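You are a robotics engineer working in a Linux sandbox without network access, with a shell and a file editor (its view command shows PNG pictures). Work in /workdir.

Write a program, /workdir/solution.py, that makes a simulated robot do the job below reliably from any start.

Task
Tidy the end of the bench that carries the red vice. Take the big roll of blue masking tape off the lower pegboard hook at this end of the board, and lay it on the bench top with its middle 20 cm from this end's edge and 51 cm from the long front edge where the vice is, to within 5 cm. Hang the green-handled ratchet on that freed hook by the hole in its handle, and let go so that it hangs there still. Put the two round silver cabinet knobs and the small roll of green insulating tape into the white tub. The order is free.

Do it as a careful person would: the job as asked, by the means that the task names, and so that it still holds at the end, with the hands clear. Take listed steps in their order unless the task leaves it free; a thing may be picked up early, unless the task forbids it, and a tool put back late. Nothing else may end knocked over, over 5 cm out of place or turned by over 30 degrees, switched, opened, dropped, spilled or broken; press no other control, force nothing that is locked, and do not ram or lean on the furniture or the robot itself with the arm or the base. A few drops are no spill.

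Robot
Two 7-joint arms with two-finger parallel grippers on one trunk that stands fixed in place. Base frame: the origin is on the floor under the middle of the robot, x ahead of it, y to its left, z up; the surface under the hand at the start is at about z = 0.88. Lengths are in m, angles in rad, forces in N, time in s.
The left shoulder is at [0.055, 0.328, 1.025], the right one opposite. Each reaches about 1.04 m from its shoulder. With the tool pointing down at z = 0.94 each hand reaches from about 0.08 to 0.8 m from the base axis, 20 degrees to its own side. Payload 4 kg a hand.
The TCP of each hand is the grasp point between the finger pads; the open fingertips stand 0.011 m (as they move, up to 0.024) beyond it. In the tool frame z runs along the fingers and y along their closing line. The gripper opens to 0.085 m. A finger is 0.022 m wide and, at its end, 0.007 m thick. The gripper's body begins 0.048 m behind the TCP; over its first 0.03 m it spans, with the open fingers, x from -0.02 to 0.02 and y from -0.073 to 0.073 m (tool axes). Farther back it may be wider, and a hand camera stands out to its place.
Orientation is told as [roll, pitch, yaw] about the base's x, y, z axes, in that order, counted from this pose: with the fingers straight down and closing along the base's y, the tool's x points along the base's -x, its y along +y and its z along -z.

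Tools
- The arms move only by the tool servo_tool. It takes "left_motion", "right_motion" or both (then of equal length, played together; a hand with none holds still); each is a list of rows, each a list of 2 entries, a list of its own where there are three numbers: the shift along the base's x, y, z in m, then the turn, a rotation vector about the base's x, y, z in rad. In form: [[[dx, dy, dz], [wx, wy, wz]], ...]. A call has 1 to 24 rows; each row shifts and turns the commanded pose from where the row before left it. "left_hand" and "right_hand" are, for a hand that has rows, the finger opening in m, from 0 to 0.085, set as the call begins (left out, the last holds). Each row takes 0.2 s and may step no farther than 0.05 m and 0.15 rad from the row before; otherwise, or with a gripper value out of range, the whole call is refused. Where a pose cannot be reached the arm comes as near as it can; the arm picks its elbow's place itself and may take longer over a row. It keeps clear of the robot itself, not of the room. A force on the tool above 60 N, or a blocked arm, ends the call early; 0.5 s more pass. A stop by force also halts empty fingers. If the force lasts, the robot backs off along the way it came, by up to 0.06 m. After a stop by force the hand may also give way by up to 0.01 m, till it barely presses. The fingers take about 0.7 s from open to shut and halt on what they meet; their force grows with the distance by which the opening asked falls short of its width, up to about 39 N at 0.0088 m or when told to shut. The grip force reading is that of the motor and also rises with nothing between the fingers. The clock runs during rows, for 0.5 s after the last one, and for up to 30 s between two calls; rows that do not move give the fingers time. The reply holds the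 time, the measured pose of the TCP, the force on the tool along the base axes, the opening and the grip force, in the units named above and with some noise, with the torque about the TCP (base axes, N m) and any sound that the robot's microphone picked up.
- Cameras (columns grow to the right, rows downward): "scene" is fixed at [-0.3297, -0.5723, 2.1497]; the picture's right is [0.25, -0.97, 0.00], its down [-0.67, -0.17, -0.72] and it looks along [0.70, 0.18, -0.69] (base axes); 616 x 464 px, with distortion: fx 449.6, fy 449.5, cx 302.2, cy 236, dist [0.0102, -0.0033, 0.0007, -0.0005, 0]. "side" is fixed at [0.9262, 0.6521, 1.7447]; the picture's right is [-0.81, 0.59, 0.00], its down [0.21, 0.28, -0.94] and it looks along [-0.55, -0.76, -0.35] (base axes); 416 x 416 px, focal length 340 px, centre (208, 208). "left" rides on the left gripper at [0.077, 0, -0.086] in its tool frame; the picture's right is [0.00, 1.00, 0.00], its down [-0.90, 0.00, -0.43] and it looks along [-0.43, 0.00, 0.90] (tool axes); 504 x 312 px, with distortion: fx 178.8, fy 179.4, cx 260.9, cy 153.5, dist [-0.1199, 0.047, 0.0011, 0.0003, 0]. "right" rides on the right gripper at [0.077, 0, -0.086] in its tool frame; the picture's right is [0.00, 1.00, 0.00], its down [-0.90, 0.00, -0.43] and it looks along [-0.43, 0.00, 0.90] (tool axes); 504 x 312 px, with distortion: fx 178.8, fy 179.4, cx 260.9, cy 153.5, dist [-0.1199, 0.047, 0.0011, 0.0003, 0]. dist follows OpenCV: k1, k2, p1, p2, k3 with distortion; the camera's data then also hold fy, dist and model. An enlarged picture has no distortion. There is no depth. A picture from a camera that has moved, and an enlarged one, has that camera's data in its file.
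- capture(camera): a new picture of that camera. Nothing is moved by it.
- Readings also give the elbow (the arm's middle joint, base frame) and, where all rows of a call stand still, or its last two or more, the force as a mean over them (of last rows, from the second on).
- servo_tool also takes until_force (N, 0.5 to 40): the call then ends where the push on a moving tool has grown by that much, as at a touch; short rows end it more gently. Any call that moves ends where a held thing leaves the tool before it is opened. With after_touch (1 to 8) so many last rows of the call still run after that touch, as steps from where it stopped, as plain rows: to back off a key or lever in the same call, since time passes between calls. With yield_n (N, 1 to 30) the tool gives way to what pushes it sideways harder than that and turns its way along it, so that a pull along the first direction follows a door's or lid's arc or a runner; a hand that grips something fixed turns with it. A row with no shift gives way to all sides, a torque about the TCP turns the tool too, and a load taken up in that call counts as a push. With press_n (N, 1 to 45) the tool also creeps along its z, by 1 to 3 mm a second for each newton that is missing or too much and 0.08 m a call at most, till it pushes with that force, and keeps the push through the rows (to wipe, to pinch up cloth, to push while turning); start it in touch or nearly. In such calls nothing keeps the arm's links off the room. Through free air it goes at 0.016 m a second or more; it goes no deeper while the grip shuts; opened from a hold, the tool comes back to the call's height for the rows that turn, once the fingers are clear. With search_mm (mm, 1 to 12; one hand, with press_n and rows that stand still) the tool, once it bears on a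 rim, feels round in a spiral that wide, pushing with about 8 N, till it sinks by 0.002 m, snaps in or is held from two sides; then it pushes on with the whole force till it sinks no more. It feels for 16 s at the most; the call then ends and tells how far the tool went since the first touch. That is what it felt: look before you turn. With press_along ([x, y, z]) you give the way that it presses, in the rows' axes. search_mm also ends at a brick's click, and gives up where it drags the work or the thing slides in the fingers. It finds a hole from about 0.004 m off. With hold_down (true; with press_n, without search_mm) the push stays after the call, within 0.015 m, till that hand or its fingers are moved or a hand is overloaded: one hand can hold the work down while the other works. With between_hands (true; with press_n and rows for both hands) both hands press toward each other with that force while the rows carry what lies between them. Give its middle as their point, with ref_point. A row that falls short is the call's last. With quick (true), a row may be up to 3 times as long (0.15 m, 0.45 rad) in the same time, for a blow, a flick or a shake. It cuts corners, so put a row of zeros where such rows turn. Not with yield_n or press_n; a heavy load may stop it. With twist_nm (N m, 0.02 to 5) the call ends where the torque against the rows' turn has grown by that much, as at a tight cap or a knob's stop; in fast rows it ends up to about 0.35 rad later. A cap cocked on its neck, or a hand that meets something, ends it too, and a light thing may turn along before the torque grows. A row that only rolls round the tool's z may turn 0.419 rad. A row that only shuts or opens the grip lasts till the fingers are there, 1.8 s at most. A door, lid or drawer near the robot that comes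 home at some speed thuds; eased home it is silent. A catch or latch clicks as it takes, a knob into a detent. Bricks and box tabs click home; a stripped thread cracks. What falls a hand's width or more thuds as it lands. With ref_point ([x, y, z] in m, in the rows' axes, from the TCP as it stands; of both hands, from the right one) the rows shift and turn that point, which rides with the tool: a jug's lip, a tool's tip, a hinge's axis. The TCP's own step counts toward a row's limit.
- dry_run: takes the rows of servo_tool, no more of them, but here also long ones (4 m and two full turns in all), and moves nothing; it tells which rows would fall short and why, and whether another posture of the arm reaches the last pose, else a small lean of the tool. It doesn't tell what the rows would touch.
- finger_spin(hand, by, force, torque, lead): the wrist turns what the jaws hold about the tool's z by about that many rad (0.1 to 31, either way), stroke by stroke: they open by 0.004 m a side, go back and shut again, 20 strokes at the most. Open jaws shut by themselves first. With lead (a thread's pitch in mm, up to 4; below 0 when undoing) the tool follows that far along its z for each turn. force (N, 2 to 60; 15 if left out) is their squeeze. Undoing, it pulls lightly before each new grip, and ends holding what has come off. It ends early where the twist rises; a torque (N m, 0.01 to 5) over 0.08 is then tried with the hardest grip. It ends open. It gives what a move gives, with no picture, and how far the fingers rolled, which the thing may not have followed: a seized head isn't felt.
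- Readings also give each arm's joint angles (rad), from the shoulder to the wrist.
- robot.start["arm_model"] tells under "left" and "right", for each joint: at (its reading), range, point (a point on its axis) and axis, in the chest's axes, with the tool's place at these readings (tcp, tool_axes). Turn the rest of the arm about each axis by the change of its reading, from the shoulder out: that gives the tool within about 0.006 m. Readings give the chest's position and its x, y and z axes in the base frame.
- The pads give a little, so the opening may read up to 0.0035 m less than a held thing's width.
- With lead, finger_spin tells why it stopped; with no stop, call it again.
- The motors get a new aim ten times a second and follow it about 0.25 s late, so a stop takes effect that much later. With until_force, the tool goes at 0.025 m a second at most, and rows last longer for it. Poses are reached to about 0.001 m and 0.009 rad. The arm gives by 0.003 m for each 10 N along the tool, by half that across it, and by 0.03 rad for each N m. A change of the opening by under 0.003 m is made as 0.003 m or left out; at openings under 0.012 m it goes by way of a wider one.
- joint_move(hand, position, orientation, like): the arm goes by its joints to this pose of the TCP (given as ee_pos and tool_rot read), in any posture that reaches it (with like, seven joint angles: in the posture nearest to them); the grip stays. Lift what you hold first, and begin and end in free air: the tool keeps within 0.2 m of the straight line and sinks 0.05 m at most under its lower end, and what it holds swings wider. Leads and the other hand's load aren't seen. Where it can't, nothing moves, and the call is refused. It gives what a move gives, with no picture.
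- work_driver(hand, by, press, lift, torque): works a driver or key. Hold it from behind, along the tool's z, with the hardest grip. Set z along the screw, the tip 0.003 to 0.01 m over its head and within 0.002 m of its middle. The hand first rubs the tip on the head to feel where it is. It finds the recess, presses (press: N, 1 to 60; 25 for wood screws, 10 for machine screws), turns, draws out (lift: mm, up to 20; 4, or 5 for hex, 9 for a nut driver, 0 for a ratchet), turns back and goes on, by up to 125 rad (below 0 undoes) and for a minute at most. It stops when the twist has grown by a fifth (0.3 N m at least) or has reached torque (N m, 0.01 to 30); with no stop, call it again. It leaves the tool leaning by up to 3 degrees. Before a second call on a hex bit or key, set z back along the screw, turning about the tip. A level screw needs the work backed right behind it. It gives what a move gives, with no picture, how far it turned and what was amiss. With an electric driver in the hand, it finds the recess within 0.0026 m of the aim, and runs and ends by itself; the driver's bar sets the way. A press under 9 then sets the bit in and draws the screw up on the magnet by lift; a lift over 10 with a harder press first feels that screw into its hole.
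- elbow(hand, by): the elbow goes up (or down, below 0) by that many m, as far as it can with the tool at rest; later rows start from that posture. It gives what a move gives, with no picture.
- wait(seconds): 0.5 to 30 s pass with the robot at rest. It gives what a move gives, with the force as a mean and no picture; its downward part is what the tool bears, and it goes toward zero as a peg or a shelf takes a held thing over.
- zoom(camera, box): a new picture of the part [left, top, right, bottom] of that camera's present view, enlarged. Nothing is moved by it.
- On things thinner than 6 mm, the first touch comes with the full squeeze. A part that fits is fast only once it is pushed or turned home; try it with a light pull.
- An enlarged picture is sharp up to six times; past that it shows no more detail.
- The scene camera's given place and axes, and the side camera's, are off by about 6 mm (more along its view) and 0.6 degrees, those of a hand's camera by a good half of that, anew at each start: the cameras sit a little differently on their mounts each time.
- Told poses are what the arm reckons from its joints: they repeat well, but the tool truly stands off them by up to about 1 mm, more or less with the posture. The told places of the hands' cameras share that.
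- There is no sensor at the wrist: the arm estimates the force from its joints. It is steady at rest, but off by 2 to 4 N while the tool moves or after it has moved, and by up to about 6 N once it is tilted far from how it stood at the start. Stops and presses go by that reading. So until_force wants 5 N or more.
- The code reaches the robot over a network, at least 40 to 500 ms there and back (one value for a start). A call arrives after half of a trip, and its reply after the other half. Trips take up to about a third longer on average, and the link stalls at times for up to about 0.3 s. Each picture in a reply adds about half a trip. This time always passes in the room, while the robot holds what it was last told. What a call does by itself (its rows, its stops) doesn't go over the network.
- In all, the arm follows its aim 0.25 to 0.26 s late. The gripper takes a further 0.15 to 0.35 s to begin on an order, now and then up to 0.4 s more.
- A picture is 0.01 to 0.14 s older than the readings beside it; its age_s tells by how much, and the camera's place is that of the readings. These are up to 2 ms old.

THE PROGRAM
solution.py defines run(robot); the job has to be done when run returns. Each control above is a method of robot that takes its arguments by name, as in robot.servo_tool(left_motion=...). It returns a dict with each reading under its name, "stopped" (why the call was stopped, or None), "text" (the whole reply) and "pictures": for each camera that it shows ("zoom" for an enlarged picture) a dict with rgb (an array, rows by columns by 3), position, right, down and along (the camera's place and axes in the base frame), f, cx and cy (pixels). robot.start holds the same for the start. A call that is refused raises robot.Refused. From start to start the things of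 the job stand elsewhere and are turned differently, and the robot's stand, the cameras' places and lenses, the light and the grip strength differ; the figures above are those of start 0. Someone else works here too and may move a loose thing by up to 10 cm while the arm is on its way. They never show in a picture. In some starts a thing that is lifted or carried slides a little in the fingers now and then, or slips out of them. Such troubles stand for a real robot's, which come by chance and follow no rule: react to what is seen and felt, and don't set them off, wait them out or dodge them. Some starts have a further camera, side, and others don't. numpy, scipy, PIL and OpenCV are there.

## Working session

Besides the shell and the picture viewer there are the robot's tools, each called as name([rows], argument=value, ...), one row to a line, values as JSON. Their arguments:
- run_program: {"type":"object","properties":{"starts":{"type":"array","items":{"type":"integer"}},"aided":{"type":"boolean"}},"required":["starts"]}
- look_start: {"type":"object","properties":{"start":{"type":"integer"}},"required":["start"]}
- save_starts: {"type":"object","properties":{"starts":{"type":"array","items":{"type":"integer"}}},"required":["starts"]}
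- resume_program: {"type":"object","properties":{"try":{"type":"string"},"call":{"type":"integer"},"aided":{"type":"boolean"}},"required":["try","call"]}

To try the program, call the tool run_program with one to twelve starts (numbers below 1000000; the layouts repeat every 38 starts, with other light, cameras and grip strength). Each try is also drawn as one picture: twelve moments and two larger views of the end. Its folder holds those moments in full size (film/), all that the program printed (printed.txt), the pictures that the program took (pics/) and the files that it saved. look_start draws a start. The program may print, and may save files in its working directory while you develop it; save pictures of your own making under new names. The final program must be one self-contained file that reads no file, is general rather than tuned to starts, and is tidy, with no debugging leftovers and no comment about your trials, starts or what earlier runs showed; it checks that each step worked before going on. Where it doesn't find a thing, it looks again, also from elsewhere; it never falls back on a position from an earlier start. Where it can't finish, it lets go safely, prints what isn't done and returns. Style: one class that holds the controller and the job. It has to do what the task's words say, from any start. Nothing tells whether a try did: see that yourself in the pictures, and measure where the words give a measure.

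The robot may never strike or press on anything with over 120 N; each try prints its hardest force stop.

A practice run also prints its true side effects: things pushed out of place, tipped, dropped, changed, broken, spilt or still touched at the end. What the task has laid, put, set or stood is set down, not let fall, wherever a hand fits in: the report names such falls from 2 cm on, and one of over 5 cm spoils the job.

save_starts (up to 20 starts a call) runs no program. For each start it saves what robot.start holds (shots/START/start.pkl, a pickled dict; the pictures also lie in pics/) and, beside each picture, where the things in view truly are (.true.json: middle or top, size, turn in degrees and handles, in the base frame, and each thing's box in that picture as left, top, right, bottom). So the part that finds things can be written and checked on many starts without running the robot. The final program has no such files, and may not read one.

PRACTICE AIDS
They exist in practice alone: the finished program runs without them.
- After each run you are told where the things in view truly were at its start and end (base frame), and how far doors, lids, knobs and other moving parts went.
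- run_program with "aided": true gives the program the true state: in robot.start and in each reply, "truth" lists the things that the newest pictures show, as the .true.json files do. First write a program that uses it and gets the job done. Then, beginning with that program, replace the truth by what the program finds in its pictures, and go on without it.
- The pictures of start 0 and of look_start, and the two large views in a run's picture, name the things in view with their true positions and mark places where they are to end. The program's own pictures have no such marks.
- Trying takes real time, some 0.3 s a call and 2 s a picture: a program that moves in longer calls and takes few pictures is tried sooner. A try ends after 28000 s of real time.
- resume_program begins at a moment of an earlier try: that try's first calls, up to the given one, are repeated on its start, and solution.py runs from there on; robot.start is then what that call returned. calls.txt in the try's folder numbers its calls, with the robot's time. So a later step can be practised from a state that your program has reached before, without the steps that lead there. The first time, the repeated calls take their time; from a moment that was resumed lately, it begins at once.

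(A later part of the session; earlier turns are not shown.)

```bash
cd /workdir; sed -n 860,1290p main.py
```

```text
    def room_around(self, kind, place):
        return gaps(place[None], skin(SOLIDS[kind], 0.004), self.obstacles(place))

    def plan_pick(self, kind, place, hold):
        """The ways to take a thing. Where it lies on another thing, only the hand needs room."""
        options = [(stance, 0) for stance in ([place] if kind in SYMMETRY else self.turned(place))]
        free = self.room_around(kind, place).min() > -0.003
        return self.rank(options, hold, OPENINGS[kind][0], kind if free else None, self.obstacles(place))

    def plan_draw(self, place, spots, holds, obstacles, shift):
        """Target, gate and outside pose for shut fingers that are to draw a thing along by one of its spots."""
        options, plans = [(turned, 0) for spot in spots for turned in self.turned(spot)], []
        for hold in holds:
            for cost, spot, way_out in self.rank(options, hold, 0, None, obstacles):
                tools = np.array([pose(stop) @ spot @ hold for stop in ((0, 0, 0), *way_out)])
                drawn = pose(shift) @ tools
                room = gaps(drawn, body(0), self.obstacles(place)).min(0)
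                plans.append((cost + crowding(room).sum() + (not reachable(drawn[-1], 0.008)), tools))
        if not plans:
            raise RuntimeError('there is no room to draw the thing out')
        return min(plans, key=lambda plan: plan[0])[1]

    # ---------------------------------------------------------------- handling

    def spot(self, kind, place):
        """Looks at a thing from where the hand is; gives its pose, or None if it is not there."""
        view = self.look(place[:3, 3] + 0.015 * UP, 3 if RADIUS[kind] < 0.05 else 2)
        there, beside = self.match([view], kind, place, 0.001, 0.001)[0], self.refine([view], kind, place, 0.03)
        score, seen = beside if beside[0] > there[0] + 0.15 else there
        return seen if score > CLOSE_MATCH[kind] else None

    def confirm(self, kind, place):
        """The exact pose of a thing that should still lie at this place."""
        seen = self.spot(kind, place)
        if seen is None or norm((seen - place)[:3, 3]) > 0.006 or norm(turn_between(place, seen)) > 0.06:
            raise RuntimeError(f'the {kind} is not where it was seen before')
        return seen

    def grasp(self, kind, hold, gate, target):
        """Moves in through the gate with open fingers and shuts them on the thing."""
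        opening, least, most, _ = OPENINGS[kind]
        outside = self.aim
        if self.move(gate, target, touch=8) and norm((self.aim - target)[:3, 3]) > 0.003:
            trouble = f'the fingers touched something on their way to the {kind}'
        elif not least < self.set_fingers(0) < most:
            trouble = f'the fingers did not shut on the {kind}'
        else:
            self.held = (sort_of(kind), hold)
            return
        self.failed.append(target)
        self.set_fingers(opening)
        self.back_out(gate, outside)
        raise RuntimeError(trouble)

    def before(self, gate, end):
        """The gate as a stop on the way to the end, unless the hand has passed it."""
        return [gate] if norm((self.aim - end)[:3, 3]) > norm((gate - end)[:3, 3]) else []

    def back_out(self, gate, outside):
        self.move(*self.before(gate, outside), outside, step=0.02)

    def pick(self, kind, place, hold, stance, way_out):
        """Takes a thing up; sets it back at once if it is felt to slide."""
        self.travel(pose(way_out[1]) @ stance @ hold, OPENINGS[kind][0])
        stance = self.confirm(kind, stance)
        gate, outside = (pose(shift) @ stance @ hold for shift in way_out)
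        self.grasp(kind, hold, gate, stance @ hold)
        self.things = [thing for thing in self.things if thing[1] is not place]
        width = self.reading['right_opening']
        self.back_out(gate, outside)
        if self.reading['right_opening'] < width - 0.0015:
            self.put(stance, way_out)
            raise RuntimeError(f'the {kind} slid in the fingers')

    def draw_out(self, kind, place):
        """Draws a thing to where it lies more freely on the bench, with shut fingers pressed on its top."""
        def room(shift):
            places = np.array([pose(part * shift) @ place for part in (0.3, 0.6, 1)])
            x, y, _ = places[-1, :3, 3] - self.corner
            return min(x, -y) > 0.04, gaps(places, skin(SOLIDS[kind], 0.008), obstacles).min(1).sum()

        obstacles, press = self.obstacles(place), pose(-0.004 * UP)
        shift = max((0.06 * turned[:3, 0] for turned in self.turned(place)), key=room)
        tops = [place @ pose(top) for top in TOPS[sort_of(kind)]]
        target, gate, outside = self.plan_draw(place, tops, self.holds('fingertips'), obstacles, shift)
        self.travel(outside, 0)
        self.confirm(kind, place)
        self.failed.append(target)
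        self.move(gate, target, press @ target, step=0.02, touch=6)
        if norm((self.aim - target)[:3, 3]) < 0.008:
            self.move(press @ self.aim)
            self.move(pose(shift) @ self.aim, step=0.02, touch=20)
            drawn = pose((self.aim - target)[:3, 3] * (1, 1, 0))
            gate, outside = drawn @ gate, drawn @ outside
        self.back_out(gate, outside)

    def fetch(self, kind):
        """Takes a thing from the bench with the hold that leaves most room there and where it is to go.

        Tells whether that hold suits both places; if none does, it is the one that suits the first."""
        self.set_aside()
        place, holds, options = self.the(kind), self.holds(kind), self.destinations(kind)
        found_as = next(other for other, at in self.things if at is place)
        picks = [self.plan_pick(found_as, place, hold) for hold in holds]
        puts = [self.plan_put(kind, hold, options, place, kind in FOOTPRINTS) for hold in holds]
        here, there = (np.array([plans[0][0] if plans else np.inf for plans in both]) for both in (picks, puts))
        if np.isinf(there.min()):
            raise RuntimeError(f'there is no room for the {kind} where it is to go')
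        if here.min() > 3.5 + crowding(self.room_around(found_as, place)).sum():
            self.draw_out(found_as, place)
            raise RuntimeError(f'the {kind} lay too cramped to be taken')
        direct = (here + there).min() < here.min() + there.min() + 0.8
        best = np.argmin(here + there if direct else here)
        self.pick(found_as, place, holds[best], *picks[best][0][1:])
        return direct

    def put(self, place, way_out, inside=False):
        """Sets the held thing down, on the bench or inside the tub, and notes where it then lies.

        An early touch is felt for again, as the thing may only have slid down in the fingers."""
        kind, hold = self.held
        target, floor = place @ hold, BENCH + TUB_FLOOR * inside
        gate, outside = (pose(shift) @ target for shift in way_out)
        self.travel(outside)
        if inside:
            self.confirm('tub', self.the('tub'))
        end = pose(-0.004 * UP * (place[2, 3] < floor + 0.001)) @ target
        for touch, slack in ((6, 0.017), (9, 0.017 if inside else 0.026)):
            self.move(*self.before(gate, target), target, end, touch=touch)
            if (self.tool() @ inv(hold))[2, 3] - floor < slack:
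                break
        else:
            self.failed.append(target)
            self.back_out(gate, outside)
            raise RuntimeError(f'something is in the way of the {kind}')
        self.held = None
        self.set_fingers(max(OPENINGS[kind][3], self.reading['right_opening'] + 0.005))
        self.back_out(gate, outside)
        if inside:
            before = self.stowed(kind)
            self.search_tub()
            if self.stowed(kind) > before:
                return
        elif (seen := self.spot(kind, place)) is not None:
            self.things.append((kind, seen))
            return
        raise RuntimeError(f'the {kind} is not seen where it was set down')

    def set_aside(self):
        """Lays what the hand holds, if anything, on a free part of the bench."""
        if self.held:
            places = np.array(self.bench_places(np.arange(8) * np.pi / 4))
            keep_off = self.obstacles() + [(pose(self.corner + ROLL_GOAL), *SOLIDS['roll'])]
            room = gaps(places, skin(SOLIDS[self.held[0]], 0.02), keep_off).min(1)
            plans = self.plan_put(*self.held, zip(places, ramp(room, 0.08, 0) + abs(places[:, 0, 3] - 0.42)))
            if not plans:
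                raise RuntimeError(f'there is no room to set the {self.held[0]} down')
            self.put(*plans[0][1:])

    def deliver(self, kind):
        """Takes a thing to where it belongs, into the tub or on the bench, or else to where it can be taken anew."""
        if self.holding(kind) or self.fetch(kind):
            plans = self.plan_put(*self.held, self.destinations(kind), inside=kind in FOOTPRINTS)
            if plans:
                self.put(*plans[0][1:], kind in FOOTPRINTS)
        self.set_aside()

    # ---------------------------------------------------------------- the job

    def draw_tub(self):
        """Draws the tub a few centimetres out from under the furniture, with shut fingers inside its wall."""
        self.set_aside()
        tub, side = self.the('tub'), self.open_side()
        shift = 0.045 * side[:3, 0]
        target, gate, outside = self.plan_draw(tub, [side], self.holds('knob'), self.obstacles(inside=True), shift)
        self.travel(outside, 0)
        self.confirm('tub', tub)
        self.tub_drawn = True
        self.move(gate, target, pose(shift) @ target, step=0.02, touch=8)
        drawn = pose(max(0, (self.aim - target)[:3, 3] @ side[:3, 0] - 0.01) * side[:3, 0])
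        self.back_out(drawn @ gate, drawn @ outside)
        tub[:] = drawn @ tub
        self.search_tub()

    def find_roll(self):
        """The pose of the roll on its hook."""
        middle = self.corner + ROLL_AREA
        for shifts in ROLL_LOOKOUTS:
            views = [self.look_from(tool_pose(middle + shift, TO_BOARD + 0.2, 1.67), middle, 3) for shift in shifts]
            fits = [self.match(views, 'roll', pose(middle + (0, depth, 0), (-np.pi / 2, 0, 0)), 0.025, 0.001)[0]
                    for depth in np.arange(-0.04, -0.01, 0.002)]
            score, place = max(fits, key=lambda fit: fit[0])
            if score > MATCH['roll']:
                return place
        raise RuntimeError('the roll is not found on its hook')

    def unhook_roll(self):
        """Takes the roll by its near wall, and lifts it along the hook and over its upturned tips."""
        place = self.find_roll()
        grip = tool_pose(place[:3, 3] + (-0.047, 0.0295, -0.0055), TO_BOARD, np.radians(110))
        outside = pose((0, 0.06, 0)) @ grip
        self.travel(outside, OPENINGS['roll'][0])
        self.grasp('roll', inv(place) @ grip, pose((0, 0.03, 0)) @ grip, grip)
        self.roll_down = True
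        lifts = (0, 0.004, 0.0075), (-0.002, 0.032, 0.0125), (-0.004, 0.042, 0.0365), (-0.004, 0.117, 0.0385)
        if self.move(*(pose(lift) @ grip for lift in lifts), touch=20):
            self.move(grip, touch=20)
            self.held = None
            self.set_fingers(OPENINGS['roll'][0])
            self.move(outside)
            raise RuntimeError('the roll caught on its hook')

    def roll_laid(self):
        return any(norm(place[:3, 3] - self.corner - ROLL_GOAL) < 0.04 for place in self.places('roll'))

    def lay_roll(self):
        if not self.holding('roll') and not self.places('roll'):
            self.set_aside()
            self.unwind()
            self.unhook_roll()
        self.deliver('roll')

    def hanging_pick(self):
        """The plan to take the ratchet for hanging, if it lies right for that and clear of the roll's place."""
        place = self.the('ratchet')
        goal = apply(inv(place), [self.corner + ROLL_GOAL + 0.01 * UP])
        clear = self.roll_laid() or min(distance(goal, solid)[0] for solid in SOLIDS['ratchet']) > 0.085
        plans = self.plan_pick('ratchet', place, HANGING_HOLD) if clear and place[1, 0] > 0.85 else []
        return plans[0][1:] if plans and plans[0][0] < 0.9 else None

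    def ratchet_ready(self):
        if self.places('ratchet') and not self.holding('roll'):
            return self.hanging_pick() is not None
        return not self.holding('ratchet')

    def over_tip(self, tip, height, slope, swing, offset=(0, 0)):
        """The tool's pose that has the middle of the ratchet's hole this high over the prong's tip.

        The hole's axis rises by slope, and crosses the prong's halfway along the part that is in the hole.
        The ratchet is swung about the prong toward the robot."""
        below = np.clip((height + 0.008) / 2, 0, 0.008)
        crossing = tip @ pose((0, height - below, 0), (0, swing, 0)) @ pose(turn=(slope - PRONG_SLOPE, 0, 0))
        crossing = crossing[:, [2, 0, 1, 3]] * (-1, -1, 1, 1)
        return crossing @ pose((*offset, below)) @ inv(HOLE) @ self.held[1]

    def stance(self, tip):
        """The slope and swing at which the arm reaches over the prong with the hole best in line with it."""
        stances = sorted(itertools.product(np.radians((62, 60, 58, 56)), np.radians(range(0, 45, 5))),
                         key=lambda stance: stance[1] - 6 * stance[0])
        return next((s for s in stances if reachable(self.over_tip(tip, 0.022, *s), -0.004)), stances[-1])

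    def find_prong(self):
        """The frame of the near prong's tip, seen over the held ratchet."""
        area = pose(self.corner + PRONG_AREA, (PRONG_SLOPE, 0, 0))
        stand = self.over_tip(area, 0.01, np.radians(60), self.stance(area)[1]) @ pose((-0.05, 0, -0.055))
        stands = (pose((-back, 0, 0)) @ stand for back in np.arange(0, 0.3, 0.01))
        stand = next((nearer for nearer in stands if reachable(pose((0.05, 0, 0)) @ nearer)), stand)
        for shifts in PRONG_LOOKOUTS:
            views = [self.look_from(pose(shift) @ stand, area[:3, 3] - 0.008 * UP, 6) for shift in shifts]
            strength, prongs = self.trace(views, area, PRONG_STROKES, (0.007, 0.007, 0.012))
            if strength > 1.3:
                return prongs @ pose((-PRONG_GAP / 2, 0, 0))
        raise RuntimeError("the hook's prongs are not found")

    def find_hole(self):
        """Notes how the ratchet sits in the fingers; gives how far its hole is from where it was."""
        hole = self.tool() @ inv(self.held[1]) @ HOLE
        view = self.look(hole[:3, 3] + 0.005 * hole[:3, 2], 6)
        strength, seen = self.trace([view], hole @ pose(turn=np.pi / 2 * UP), HANDLE_STROKES, (0.006, 0.016, 0.012))
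        if strength < 1.5:
            raise RuntimeError("the ratchet's handle is not where it should be in the hand")
        pinch = (self.tool() @ pose((0, 0, 0.016)))[:3, 3]
        swivel = np.cross(unit(hole[:3, 3] - pinch), unit(seen[:3, 3] - pinch))
        seen[:3, :3] = pose(turn=swivel)[:3, :3] @ hole[:3, :3]
        self.held = ('ratchet', HOLE @ inv(seen) @ self.tool())
        return seen[:3, 3] - hole[:3, 3]

    def settle(self, target):
        """Moves to the target and takes out what the arm lacks at the ratchet's hole."""
        self.move(target, step=0.01)
        hole = inv(self.held[1]) @ HOLE
        self.move(pose((target @ hole - self.tool() @ hole)[:3, 3]) @ self.aim)
        return self.aim @ inv(target)

    def thread(self):
        """Lowers the ratchet's hole over the near prong's tip and down to its bend."""
        tip = self.tip = self.find_prong()
        for offset in AIMS:
            self.find_hole()
            stance = self.stance(tip)
            self.move(backed(self.over_tip(tip, 0.022, *stance), 0.04))
            self.move(self.over_tip(tip, 0.02, *stance, offset), step=0.02)
            self.find_hole()
            lack = self.settle(self.over_tip(tip, 0.013, *stance, offset))
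            entered, through = (lack @ self.over_tip(tip, height, *stance, offset) for height in (0.002, -0.009))
            self.move(entered, step=0.003)
            if self.find_hole() @ tip[:3, 1] < 0.003:
                self.move(through, step=0.003)
                if self.seat(*stance):
                    return
            self.move(self.over_tip(tip, 0.022, *stance), step=0.01)
        raise RuntimeError('the hole does not go over the prong')

    def centre_hole(self):
        """Feels for both ends of the hole and goes to their middle; tells whether the prong is between them."""
        start, along, walls = self.aim, (self.tool() @ inv(self.held[1]))[:3, 0], []
        for reach in (0.012, -0.014):
            if not self.move(pose(reach * along) @ start, step=0.0015, touch=6):
                self.move(start)
                return False
            walls.append((self.aim - start)[:3, 3] @ along)
        self.move(pose(np.mean(walls) * along) @ start)
        return True

    def hole_on_tip(self):
        """Looks at the hole; gives its place in the frame of the prong's tip."""
        self.find_hole()
        return (inv(self.tip) @ self.aim @ inv(self.held[1]) @ HOLE)[:3, 3]

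    def seat(self, slope, swing):
        """Lets the ratchet down till its hole sits in the prong's bend; tells whether it got there.

        The way aims a little deep: the ratchet swivels in the fingers, which keeps a light push on the hole."""
        for _ in range(3):
            if not self.centre_hole():
                break
            tip = self.tip @ pose(self.hole_on_tip() * (1, 0, 1))
            stages = (-0.013, slope, swing), (-0.016, np.radians(53), swing / 2), (-BEND - 0.002, HANGING_SLOPE, 0)
            self.move(*(self.over_tip(tip, *stage) for stage in stages), step=0.003, touch=8)
            height = self.hole_on_tip()[1]
            if height < 0.0035 - BEND:
                return True
            self.move(self.over_tip(tip, height, slope, swing), step=0.005)
        return False

    def check_hanging(self):
        """Waits until two looks from one place show the ratchet at rest on the prong."""
        hole = self.tip @ pose((0, -BEND, 0), (HANGING_SLOPE - PRONG_SLOPE - np.pi / 2, 0, 0))
        place = hole @ pose(turn=np.pi / 2 * UP) @ inv(HOLE)
        for offset in ((-0.05, 0.25, -0.04), (-0.13, 0.24, -0.04)):
            self.travel(tool_pose(self.tip[:3, 3] + offset, TO_BOARD - 2.5 * offset[0], np.pi / 2))
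            last = None
            for _ in range(4):
                self.robot.wait(seconds=2)
                view = self.look(place[:3, 3], 2)
                score, seen = self.match([view], 'ratchet', place, 0.06, 0.002, np.arange(-0.3, 0.8, 0.04))[0]
                if score < CLOSE_MATCH['ratchet'] or norm((seen @ HOLE - hole)[:3, 3]) > 0.02:
                    break
                if last is not None and norm((seen - last)[:3, 3]) < 0.003:
                    self.hung = seen
                    return
                last = seen
        raise RuntimeError('the ratchet is not seen hanging still')

    def hang_ratchet(self):
        self.set_aside()
        if not self.places('roll'):
            raise RuntimeError('the hook is not free')
        if self.places('ratchet') or self.tip is None:
            plan = self.hanging_pick()
            if not plan:
                raise RuntimeError('the ratchet does not lie right to be taken for hanging')
            self.unwind()
            self.pick('ratchet', self.the('ratchet'), HANGING_HOLD, *plan)
            try:
                self.thread()
            except RuntimeError as trouble:
                if self.held:
                    self.move(*(pose((0, y, 0.028)) @ self.aim for y in (0.012, 0.08)), touch=20)
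                if self.held or self.tip is None:
                    raise
                print(f'Trouble: {trouble}.')
            self.held = None
            self.set_fingers(0.036)
            self.move(self.aim @ pose((0.012, 0, -0.06)), self.aim @ pose((0.03, 0, -0.1)), step=0.015)
        self.check_hanging()

    def attempt(self, step):
        """Runs a step; tells what it gives, or True if it went wrong."""
        try:
            return step()
        except (RuntimeError, self.robot.Refused) as trouble:
            print(f'Trouble: {trouble}.')
            return True

    def work(self):
        """Works on the first open goal until a fresh survey shows none, surveying anew after any trouble."""
        goals = {
            'drawing the tub clear of the grinder': (lambda: self.open_side() is None, self.draw_tub),
            'putting the green tape into the tub': (lambda: self.stowed('tape'), lambda: self.deliver('tape')),
            'putting both knobs into the tub': (lambda: self.stowed('knob') == 2, lambda: self.deliver('knob')),
            'laying the ratchet ready': (self.ratchet_ready, lambda: self.deliver('ratchet')),
            'laying the blue roll at its place': (self.roll_laid, self.lay_roll),
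            'hanging the ratchet on the hook': (lambda: self.hung is not None, self.hang_ratchet)}
        tries = Counter()

        def open_goals():
            return [name for name, (done, _) in goals.items() if not done()]

        def one_round():
            self.attempt(self.set_aside)
            self.unwind()
            self.survey()
            acted = False
            while names := [name for name in open_goals() if tries[name] < TRIES]:
                name = min(names, key=lambda name: tries[name] // 3)
                tries[name] += 1
                acted = True
                goals[name][1]()
            return acted

        for _ in range(ROUNDS):
            if not self.attempt(one_round):
                break
        for step in (self.set_aside, self.unwind):
            for _ in range(TRIES):
                if not self.attempt(step):
                    break
        print('Not done: ' + '; '.join(open_goals()) + '.' if open_goals() else 'The job is done.')


def run(robot):
    BenchJob(robot).work()
```

```bash
cd /workdir; cat dev.py; cat mk.py; cat off6.py; cat e_drop2.py; cat sm.py; ls runs | tail -30
```

```text
# ======================= dev only =======================
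import pickle, time, traceback
LOG = []; STATE = None; EXPERIMENT = None
def log(*a):
    LOG.append(' '.join(str(x) for x in a))
def f3(p): return '(' + ' '.join('%.4f' % x for x in p) + ')'
def show(T):
    return f3(T[:3, 3]) + ' yaw %.1f' % np.degrees(np.arctan2(T[1, 0], T[0, 0]))
def showt(T):
    return f3(T[:3, 3]) + ' hlb ' + str(np.degrees(tool_angles(T)).round().tolist())
class Dev(BenchJob):
    def __init__(self, robot):
        if 'right' not in robot.start.get('pictures', {}):
            robot.start['pictures'] = robot.capture(camera='right')['pictures']
        super().__init__(robot); self.views = []; self.states = []
    def follow(self, poses, opening=None, touch=None):
        try: return super().follow(poses, opening, touch)
        finally:
            r = self.reading
            log('  mv t=%.1f' % r['clock'], showt(self.tool()), 'err', ((self.tool() - poses[-1])[:3, 3] * 1000).round(1), 'w', r['right_opening'], 'F', r['right_contact_force'], 'q', np.round(r['right_joint angles'], 1).tolist(), 'el %.2f' % r['right_elbow'][2], (r['stopped'] or '')[:90], r['text'][:300] if norm((self.tool() - poses[-1])[:3, 3]) > 0.012 and not r['stopped'] else '')
    def look(self, target, zoom):
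        v = super().look(target, zoom); v['tool'] = self.tool(); v['target'] = np.array(target); self.views.append(v); return v
    def spot(self, kind, place):
        ref = self.refine; out = []
        self.refine = lambda *a: (out.append(ref(*a)), out[-1])[1]
        try: return super().spot(kind, place)
        finally:
            del self.refine; log('SPOT', kind, 'view', len(self.views) - 1, 'score %.2f' % out[0][0], show(out[0][1]), 'shift', ((out[0][1] - place)[:2, 3] * 1000).round(1))
            self.views[-1]['spot'] = (kind, place)
    def survey(self, *a):
        super().survey(*a); log('SURVEY corner', f3(self.corner), *[k + show(p) for k, p in self.things], 'tub:', [k for k, _ in self.in_tub])
    def find_things(self, views, kinds):
        ref = self.refine; out = []
        self.refine = lambda v, k, *a: (out.append((k, ref(v, k, *a))), out[-1][1])[1]
        try: return super().find_things(views, kinds)
        finally:
            del self.refine; log('SCORES', *[k + str([round(float(r[0]), 2) for kk, r in sorted(out, key=lambda o: -o[1][0]) if kk == k][:3]) for k in kinds])
    def search_tub(self):
        ref = self.match; out = []
        self.match = lambda v, k, *a, **kw: (out.append((k, ref(v, k, *a, **kw))), out[-1][1])[1]
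        try: return super().search_tub()
        finally:
            del self.match; log('TUB view', len(self.views) - 1, show(self.the('tub')), *[k + str([round(float(x[0]), 2) for x in r]) for k, r in out[-3:]], [(k, (p[:2, 3] * 1000).round().tolist()) for k, p in self.in_tub])
    def find_roll(self):
        p = super().find_roll(); log('ROLL', f3(p[:3, 3] - self.corner)); return p
    def trace(self, views, frame, strokes, span):
        sc, F = BenchJob.trace(views, frame, strokes, span); log('TRACE', 'prong' if len(views) > 1 else 'cap', 'view', len(self.views) - 1, '%.2f' % sc, f3(F[:3, 3]), 'shift', ((F - frame)[:3, 3] * 1000).round(1)); return sc, F
    def centre_hole(self):
        a = self.aim; r = super().centre_hole(); log('CAUGHT', r, ((self.aim - a)[:3, 3] @ (a @ inv(self.held[1]))[:3, 0] * 1000).round(1)); return r
    def hole_on_tip(self):
        r = super().hole_on_tip(); log('HOLE', (r * 1000).round(1)); return r
    def check_hanging(self):
        ref = self.match
        def f(*a):
            r = ref(*a); log('HANG view', len(self.views) - 1, 'score %.2f' % r[0][0], 'hole', (((r[0][1] @ HOLE)[:3, 3] - self.tip[:3, 3]) * 1000).round(1), 'swing %.0f' % np.degrees(np.arcsin(-r[0][1][0, 0]))); return r
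        self.match = f
        try: return super().check_hanging()
        finally: del self.match
    def snap(self, name):
        st = {k: v for k, v in self.__dict__.items() if k not in ('robot', 'views', 'states', 'lens', 'reading') and not callable(v)}
        self.states.append((name, self.reading['clock'], pickle.loads(pickle.dumps(st)))); log('STEP', name, 't', self.reading['clock'])
for _n in ('draw_tub', 'draw_out', 'deliver', 'unhook_roll', 'hang_ratchet', 'put', 'pick', 'thread'):
    def _w(n=_n):
        def f(self, *a):
            self.snap(n + ' ' + ' '.join(x for x in a if isinstance(x, str))); n == 'put' and a[2:] == (True,) and log('AIM', ((inv(self.the('tub')) @ a[0])[:3, 3] * 1000).round()); return getattr(BenchJob, n)(self, *a)
        return f
    setattr(Dev, _n, _w())
_print = print
def print(*a):
    _print(*a); log('PRINT', *a)
def finish(job):
    job.snap('end')
    open('log.txt', 'w').write('\n'.join(LOG) + '\n')
    pickle.dump({'views': job.views, 'states': job.states, 'mount': job.mount, 'cast': job.cast, 'corner': job.corner}, open('dev.pkl', 'wb'))
def run(robot):
    job = Dev(robot)
    if STATE: job.__dict__.update(pickle.loads(bytes.fromhex(STATE)))
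    try: (EXPERIMENT or Dev.work)(job)
    except Exception: print(traceback.format_exc()[-900:])
    finish(job)
# mk.py [run_dir state_index|-] [experiment.py]  -> solution.py
import sys,pickle
src=open('main.py').read()+open('dev.py').read()
a=sys.argv[1:]
if a and a[0].startswith('runs'):
    d=pickle.load(open(a[0]+'/dev.pkl','rb'))
    if len(a)<2: print([(i,s[0],s[1]) for i,s in enumerate(d['states'])]); sys.exit()
    name,t,st=d['states'][int(a[1])]
    calls=[l.split() for l in open(a[0]+'/calls.txt') if l[0].isdigit()]
    print('state',name,t,'-> call',[c[0] for c in calls if float(c[1])<=t+0.25][-1])
    src+='\nSTATE=%r\n'%pickle.dumps(st).hex(); a=a[2:]
for f in a: src+='\n'+open(f).read()
open('solution.py','w').write(src)
import pickle,sys,time
from main import *
class R: start=None
def load(run,nth=0):
    d=pickle.load(open(run+'/dev.pkl','rb')); j=BenchJob.__new__(BenchJob); j.mount,j.cast,j.corner=d['mount'],d['cast'],d['corner']
    V=d['views']; i=max(k for k,v in enumerate(V) if v['f']>1000 or v['target'][2]>1.2 and k<45) if 0 else None
    return j,V
if __name__=='__main__':
    for s in (2,6,8,27):
        j,V=load('runs/075_start%d'%s)
        idx=[k for k,v in enumerate(V) if np.allclose(v['target'],(0.46,-0.40,0.88)) and k+9<len(V) and np.allclose(V[k+9]['target'],(0.46,-0.40,0.88))]
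        print(s,len(V),idx)
def EXPERIMENT(j):
    mode=int(abs(j.reading['right_ee_pos'][0]*1e4)+abs(j.reading['left_ee_pos'][1]*1e4)+j.lens['f']*10)%4
    fp=j.find_prong; done=[]
    def drop():
        done.append(1); print('drop mode',mode,j.aim[:3,3].round(2)); j.held=None; j.set_fingers(0.04); j.robot.wait(seconds=1); raise RuntimeError('forced drop')
    def f():
        if done: return fp()
        if mode==0:
            a=j.aim[:3,3]; b=j.corner+(0.2,-0.42,0.72); j.move(tool_pose(a+(b-a)*0.8,TO_BOARD,np.radians(90))); drop()
        tip=fp()
        if mode==2: j.move(backed(j.over_tip(tip,0.022,*j.stance(tip)),0.04))
        if mode==3: j.move(pose((-0.04,0.03,-0.03))@j.aim)
        drop()
    j.find_prong=f; j.work()
# sm.py run  -> per start: troubles with the step and last moves, last HANG and SURVEY
import sys,glob,re
for d in sorted(glob.glob(f'runs/{sys.argv[1]}_start*'),key=lambda d:int(d.split('start')[1])):
    if len(sys.argv)>2 and d.split('start')[1] not in sys.argv[2:]: continue
    L=open(d+'/log.txt').read().split('\n'); print('==',d.split('_')[1])
    step=mv=''
    for l in L:
        if l.startswith('STEP'): step=l
        if l.startswith('  mv'): mv=l
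        if 'Trouble' in l or 'Not done' in l or 'Traceback' in l: print('  ',l[6:],'|',step[5:],'|',re.sub(r' err .* w ',' w ',mv.split(' F ')[0])[5:])
    h=[l for l in L if l.startswith('HANG')]; s=[l for l in L if l.startswith('SURVEY')]
    print('  ',h[-1][5:] if h else 'NO HANG','| caught',[l[7] for l in L if l.startswith('CAUGHT')],'|',re.sub(r' 0.8800| yaw \S+','',s[-1][7:]))
068_start7
069_start0
069_start10
069_start220
069_start7
070_start3
071_start235
071_start236
071_start237
071_start238
071_start239
071_start240
071_start241
071_start242
071_start244
071_start245
071_start246
071_start247
072_start239
073_start239
074_start13
074_start21
074_start28
074_start7
075_start19
075_start2
075_start27
075_start31
075_start6
075_start8
```

```bash
cd /workdir; cp main.py solution.py; cmp main.py main_v9.py && echo same; python3 off6.py
```

```text
same
2 467 [0, 17, 40, 49, 58, 67, 76, 96, 119, 136, 145, 154, 163, 172, 181, 190, 213, 236, 259, 276, 293, 310, 319, 328, 337, 346, 355, 364, 387, 410, 433, 450]
6 231 [0, 29, 38, 47, 56, 65, 85, 95, 106, 117, 128, 138, 148, 158, 169, 180, 191, 201, 211, 221]
8 453 [0, 20, 35, 46, 59, 82, 105, 122, 131, 140, 149, 158, 167, 176, 199, 222, 245, 262, 279, 296, 305, 314, 323, 332, 341, 350, 373, 396, 419, 436]
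27 233 [0, 20, 31, 40, 49, 58, 67, 87, 97, 108, 119, 130, 140, 150, 160, 171, 182, 193, 203, 213, 223]
```

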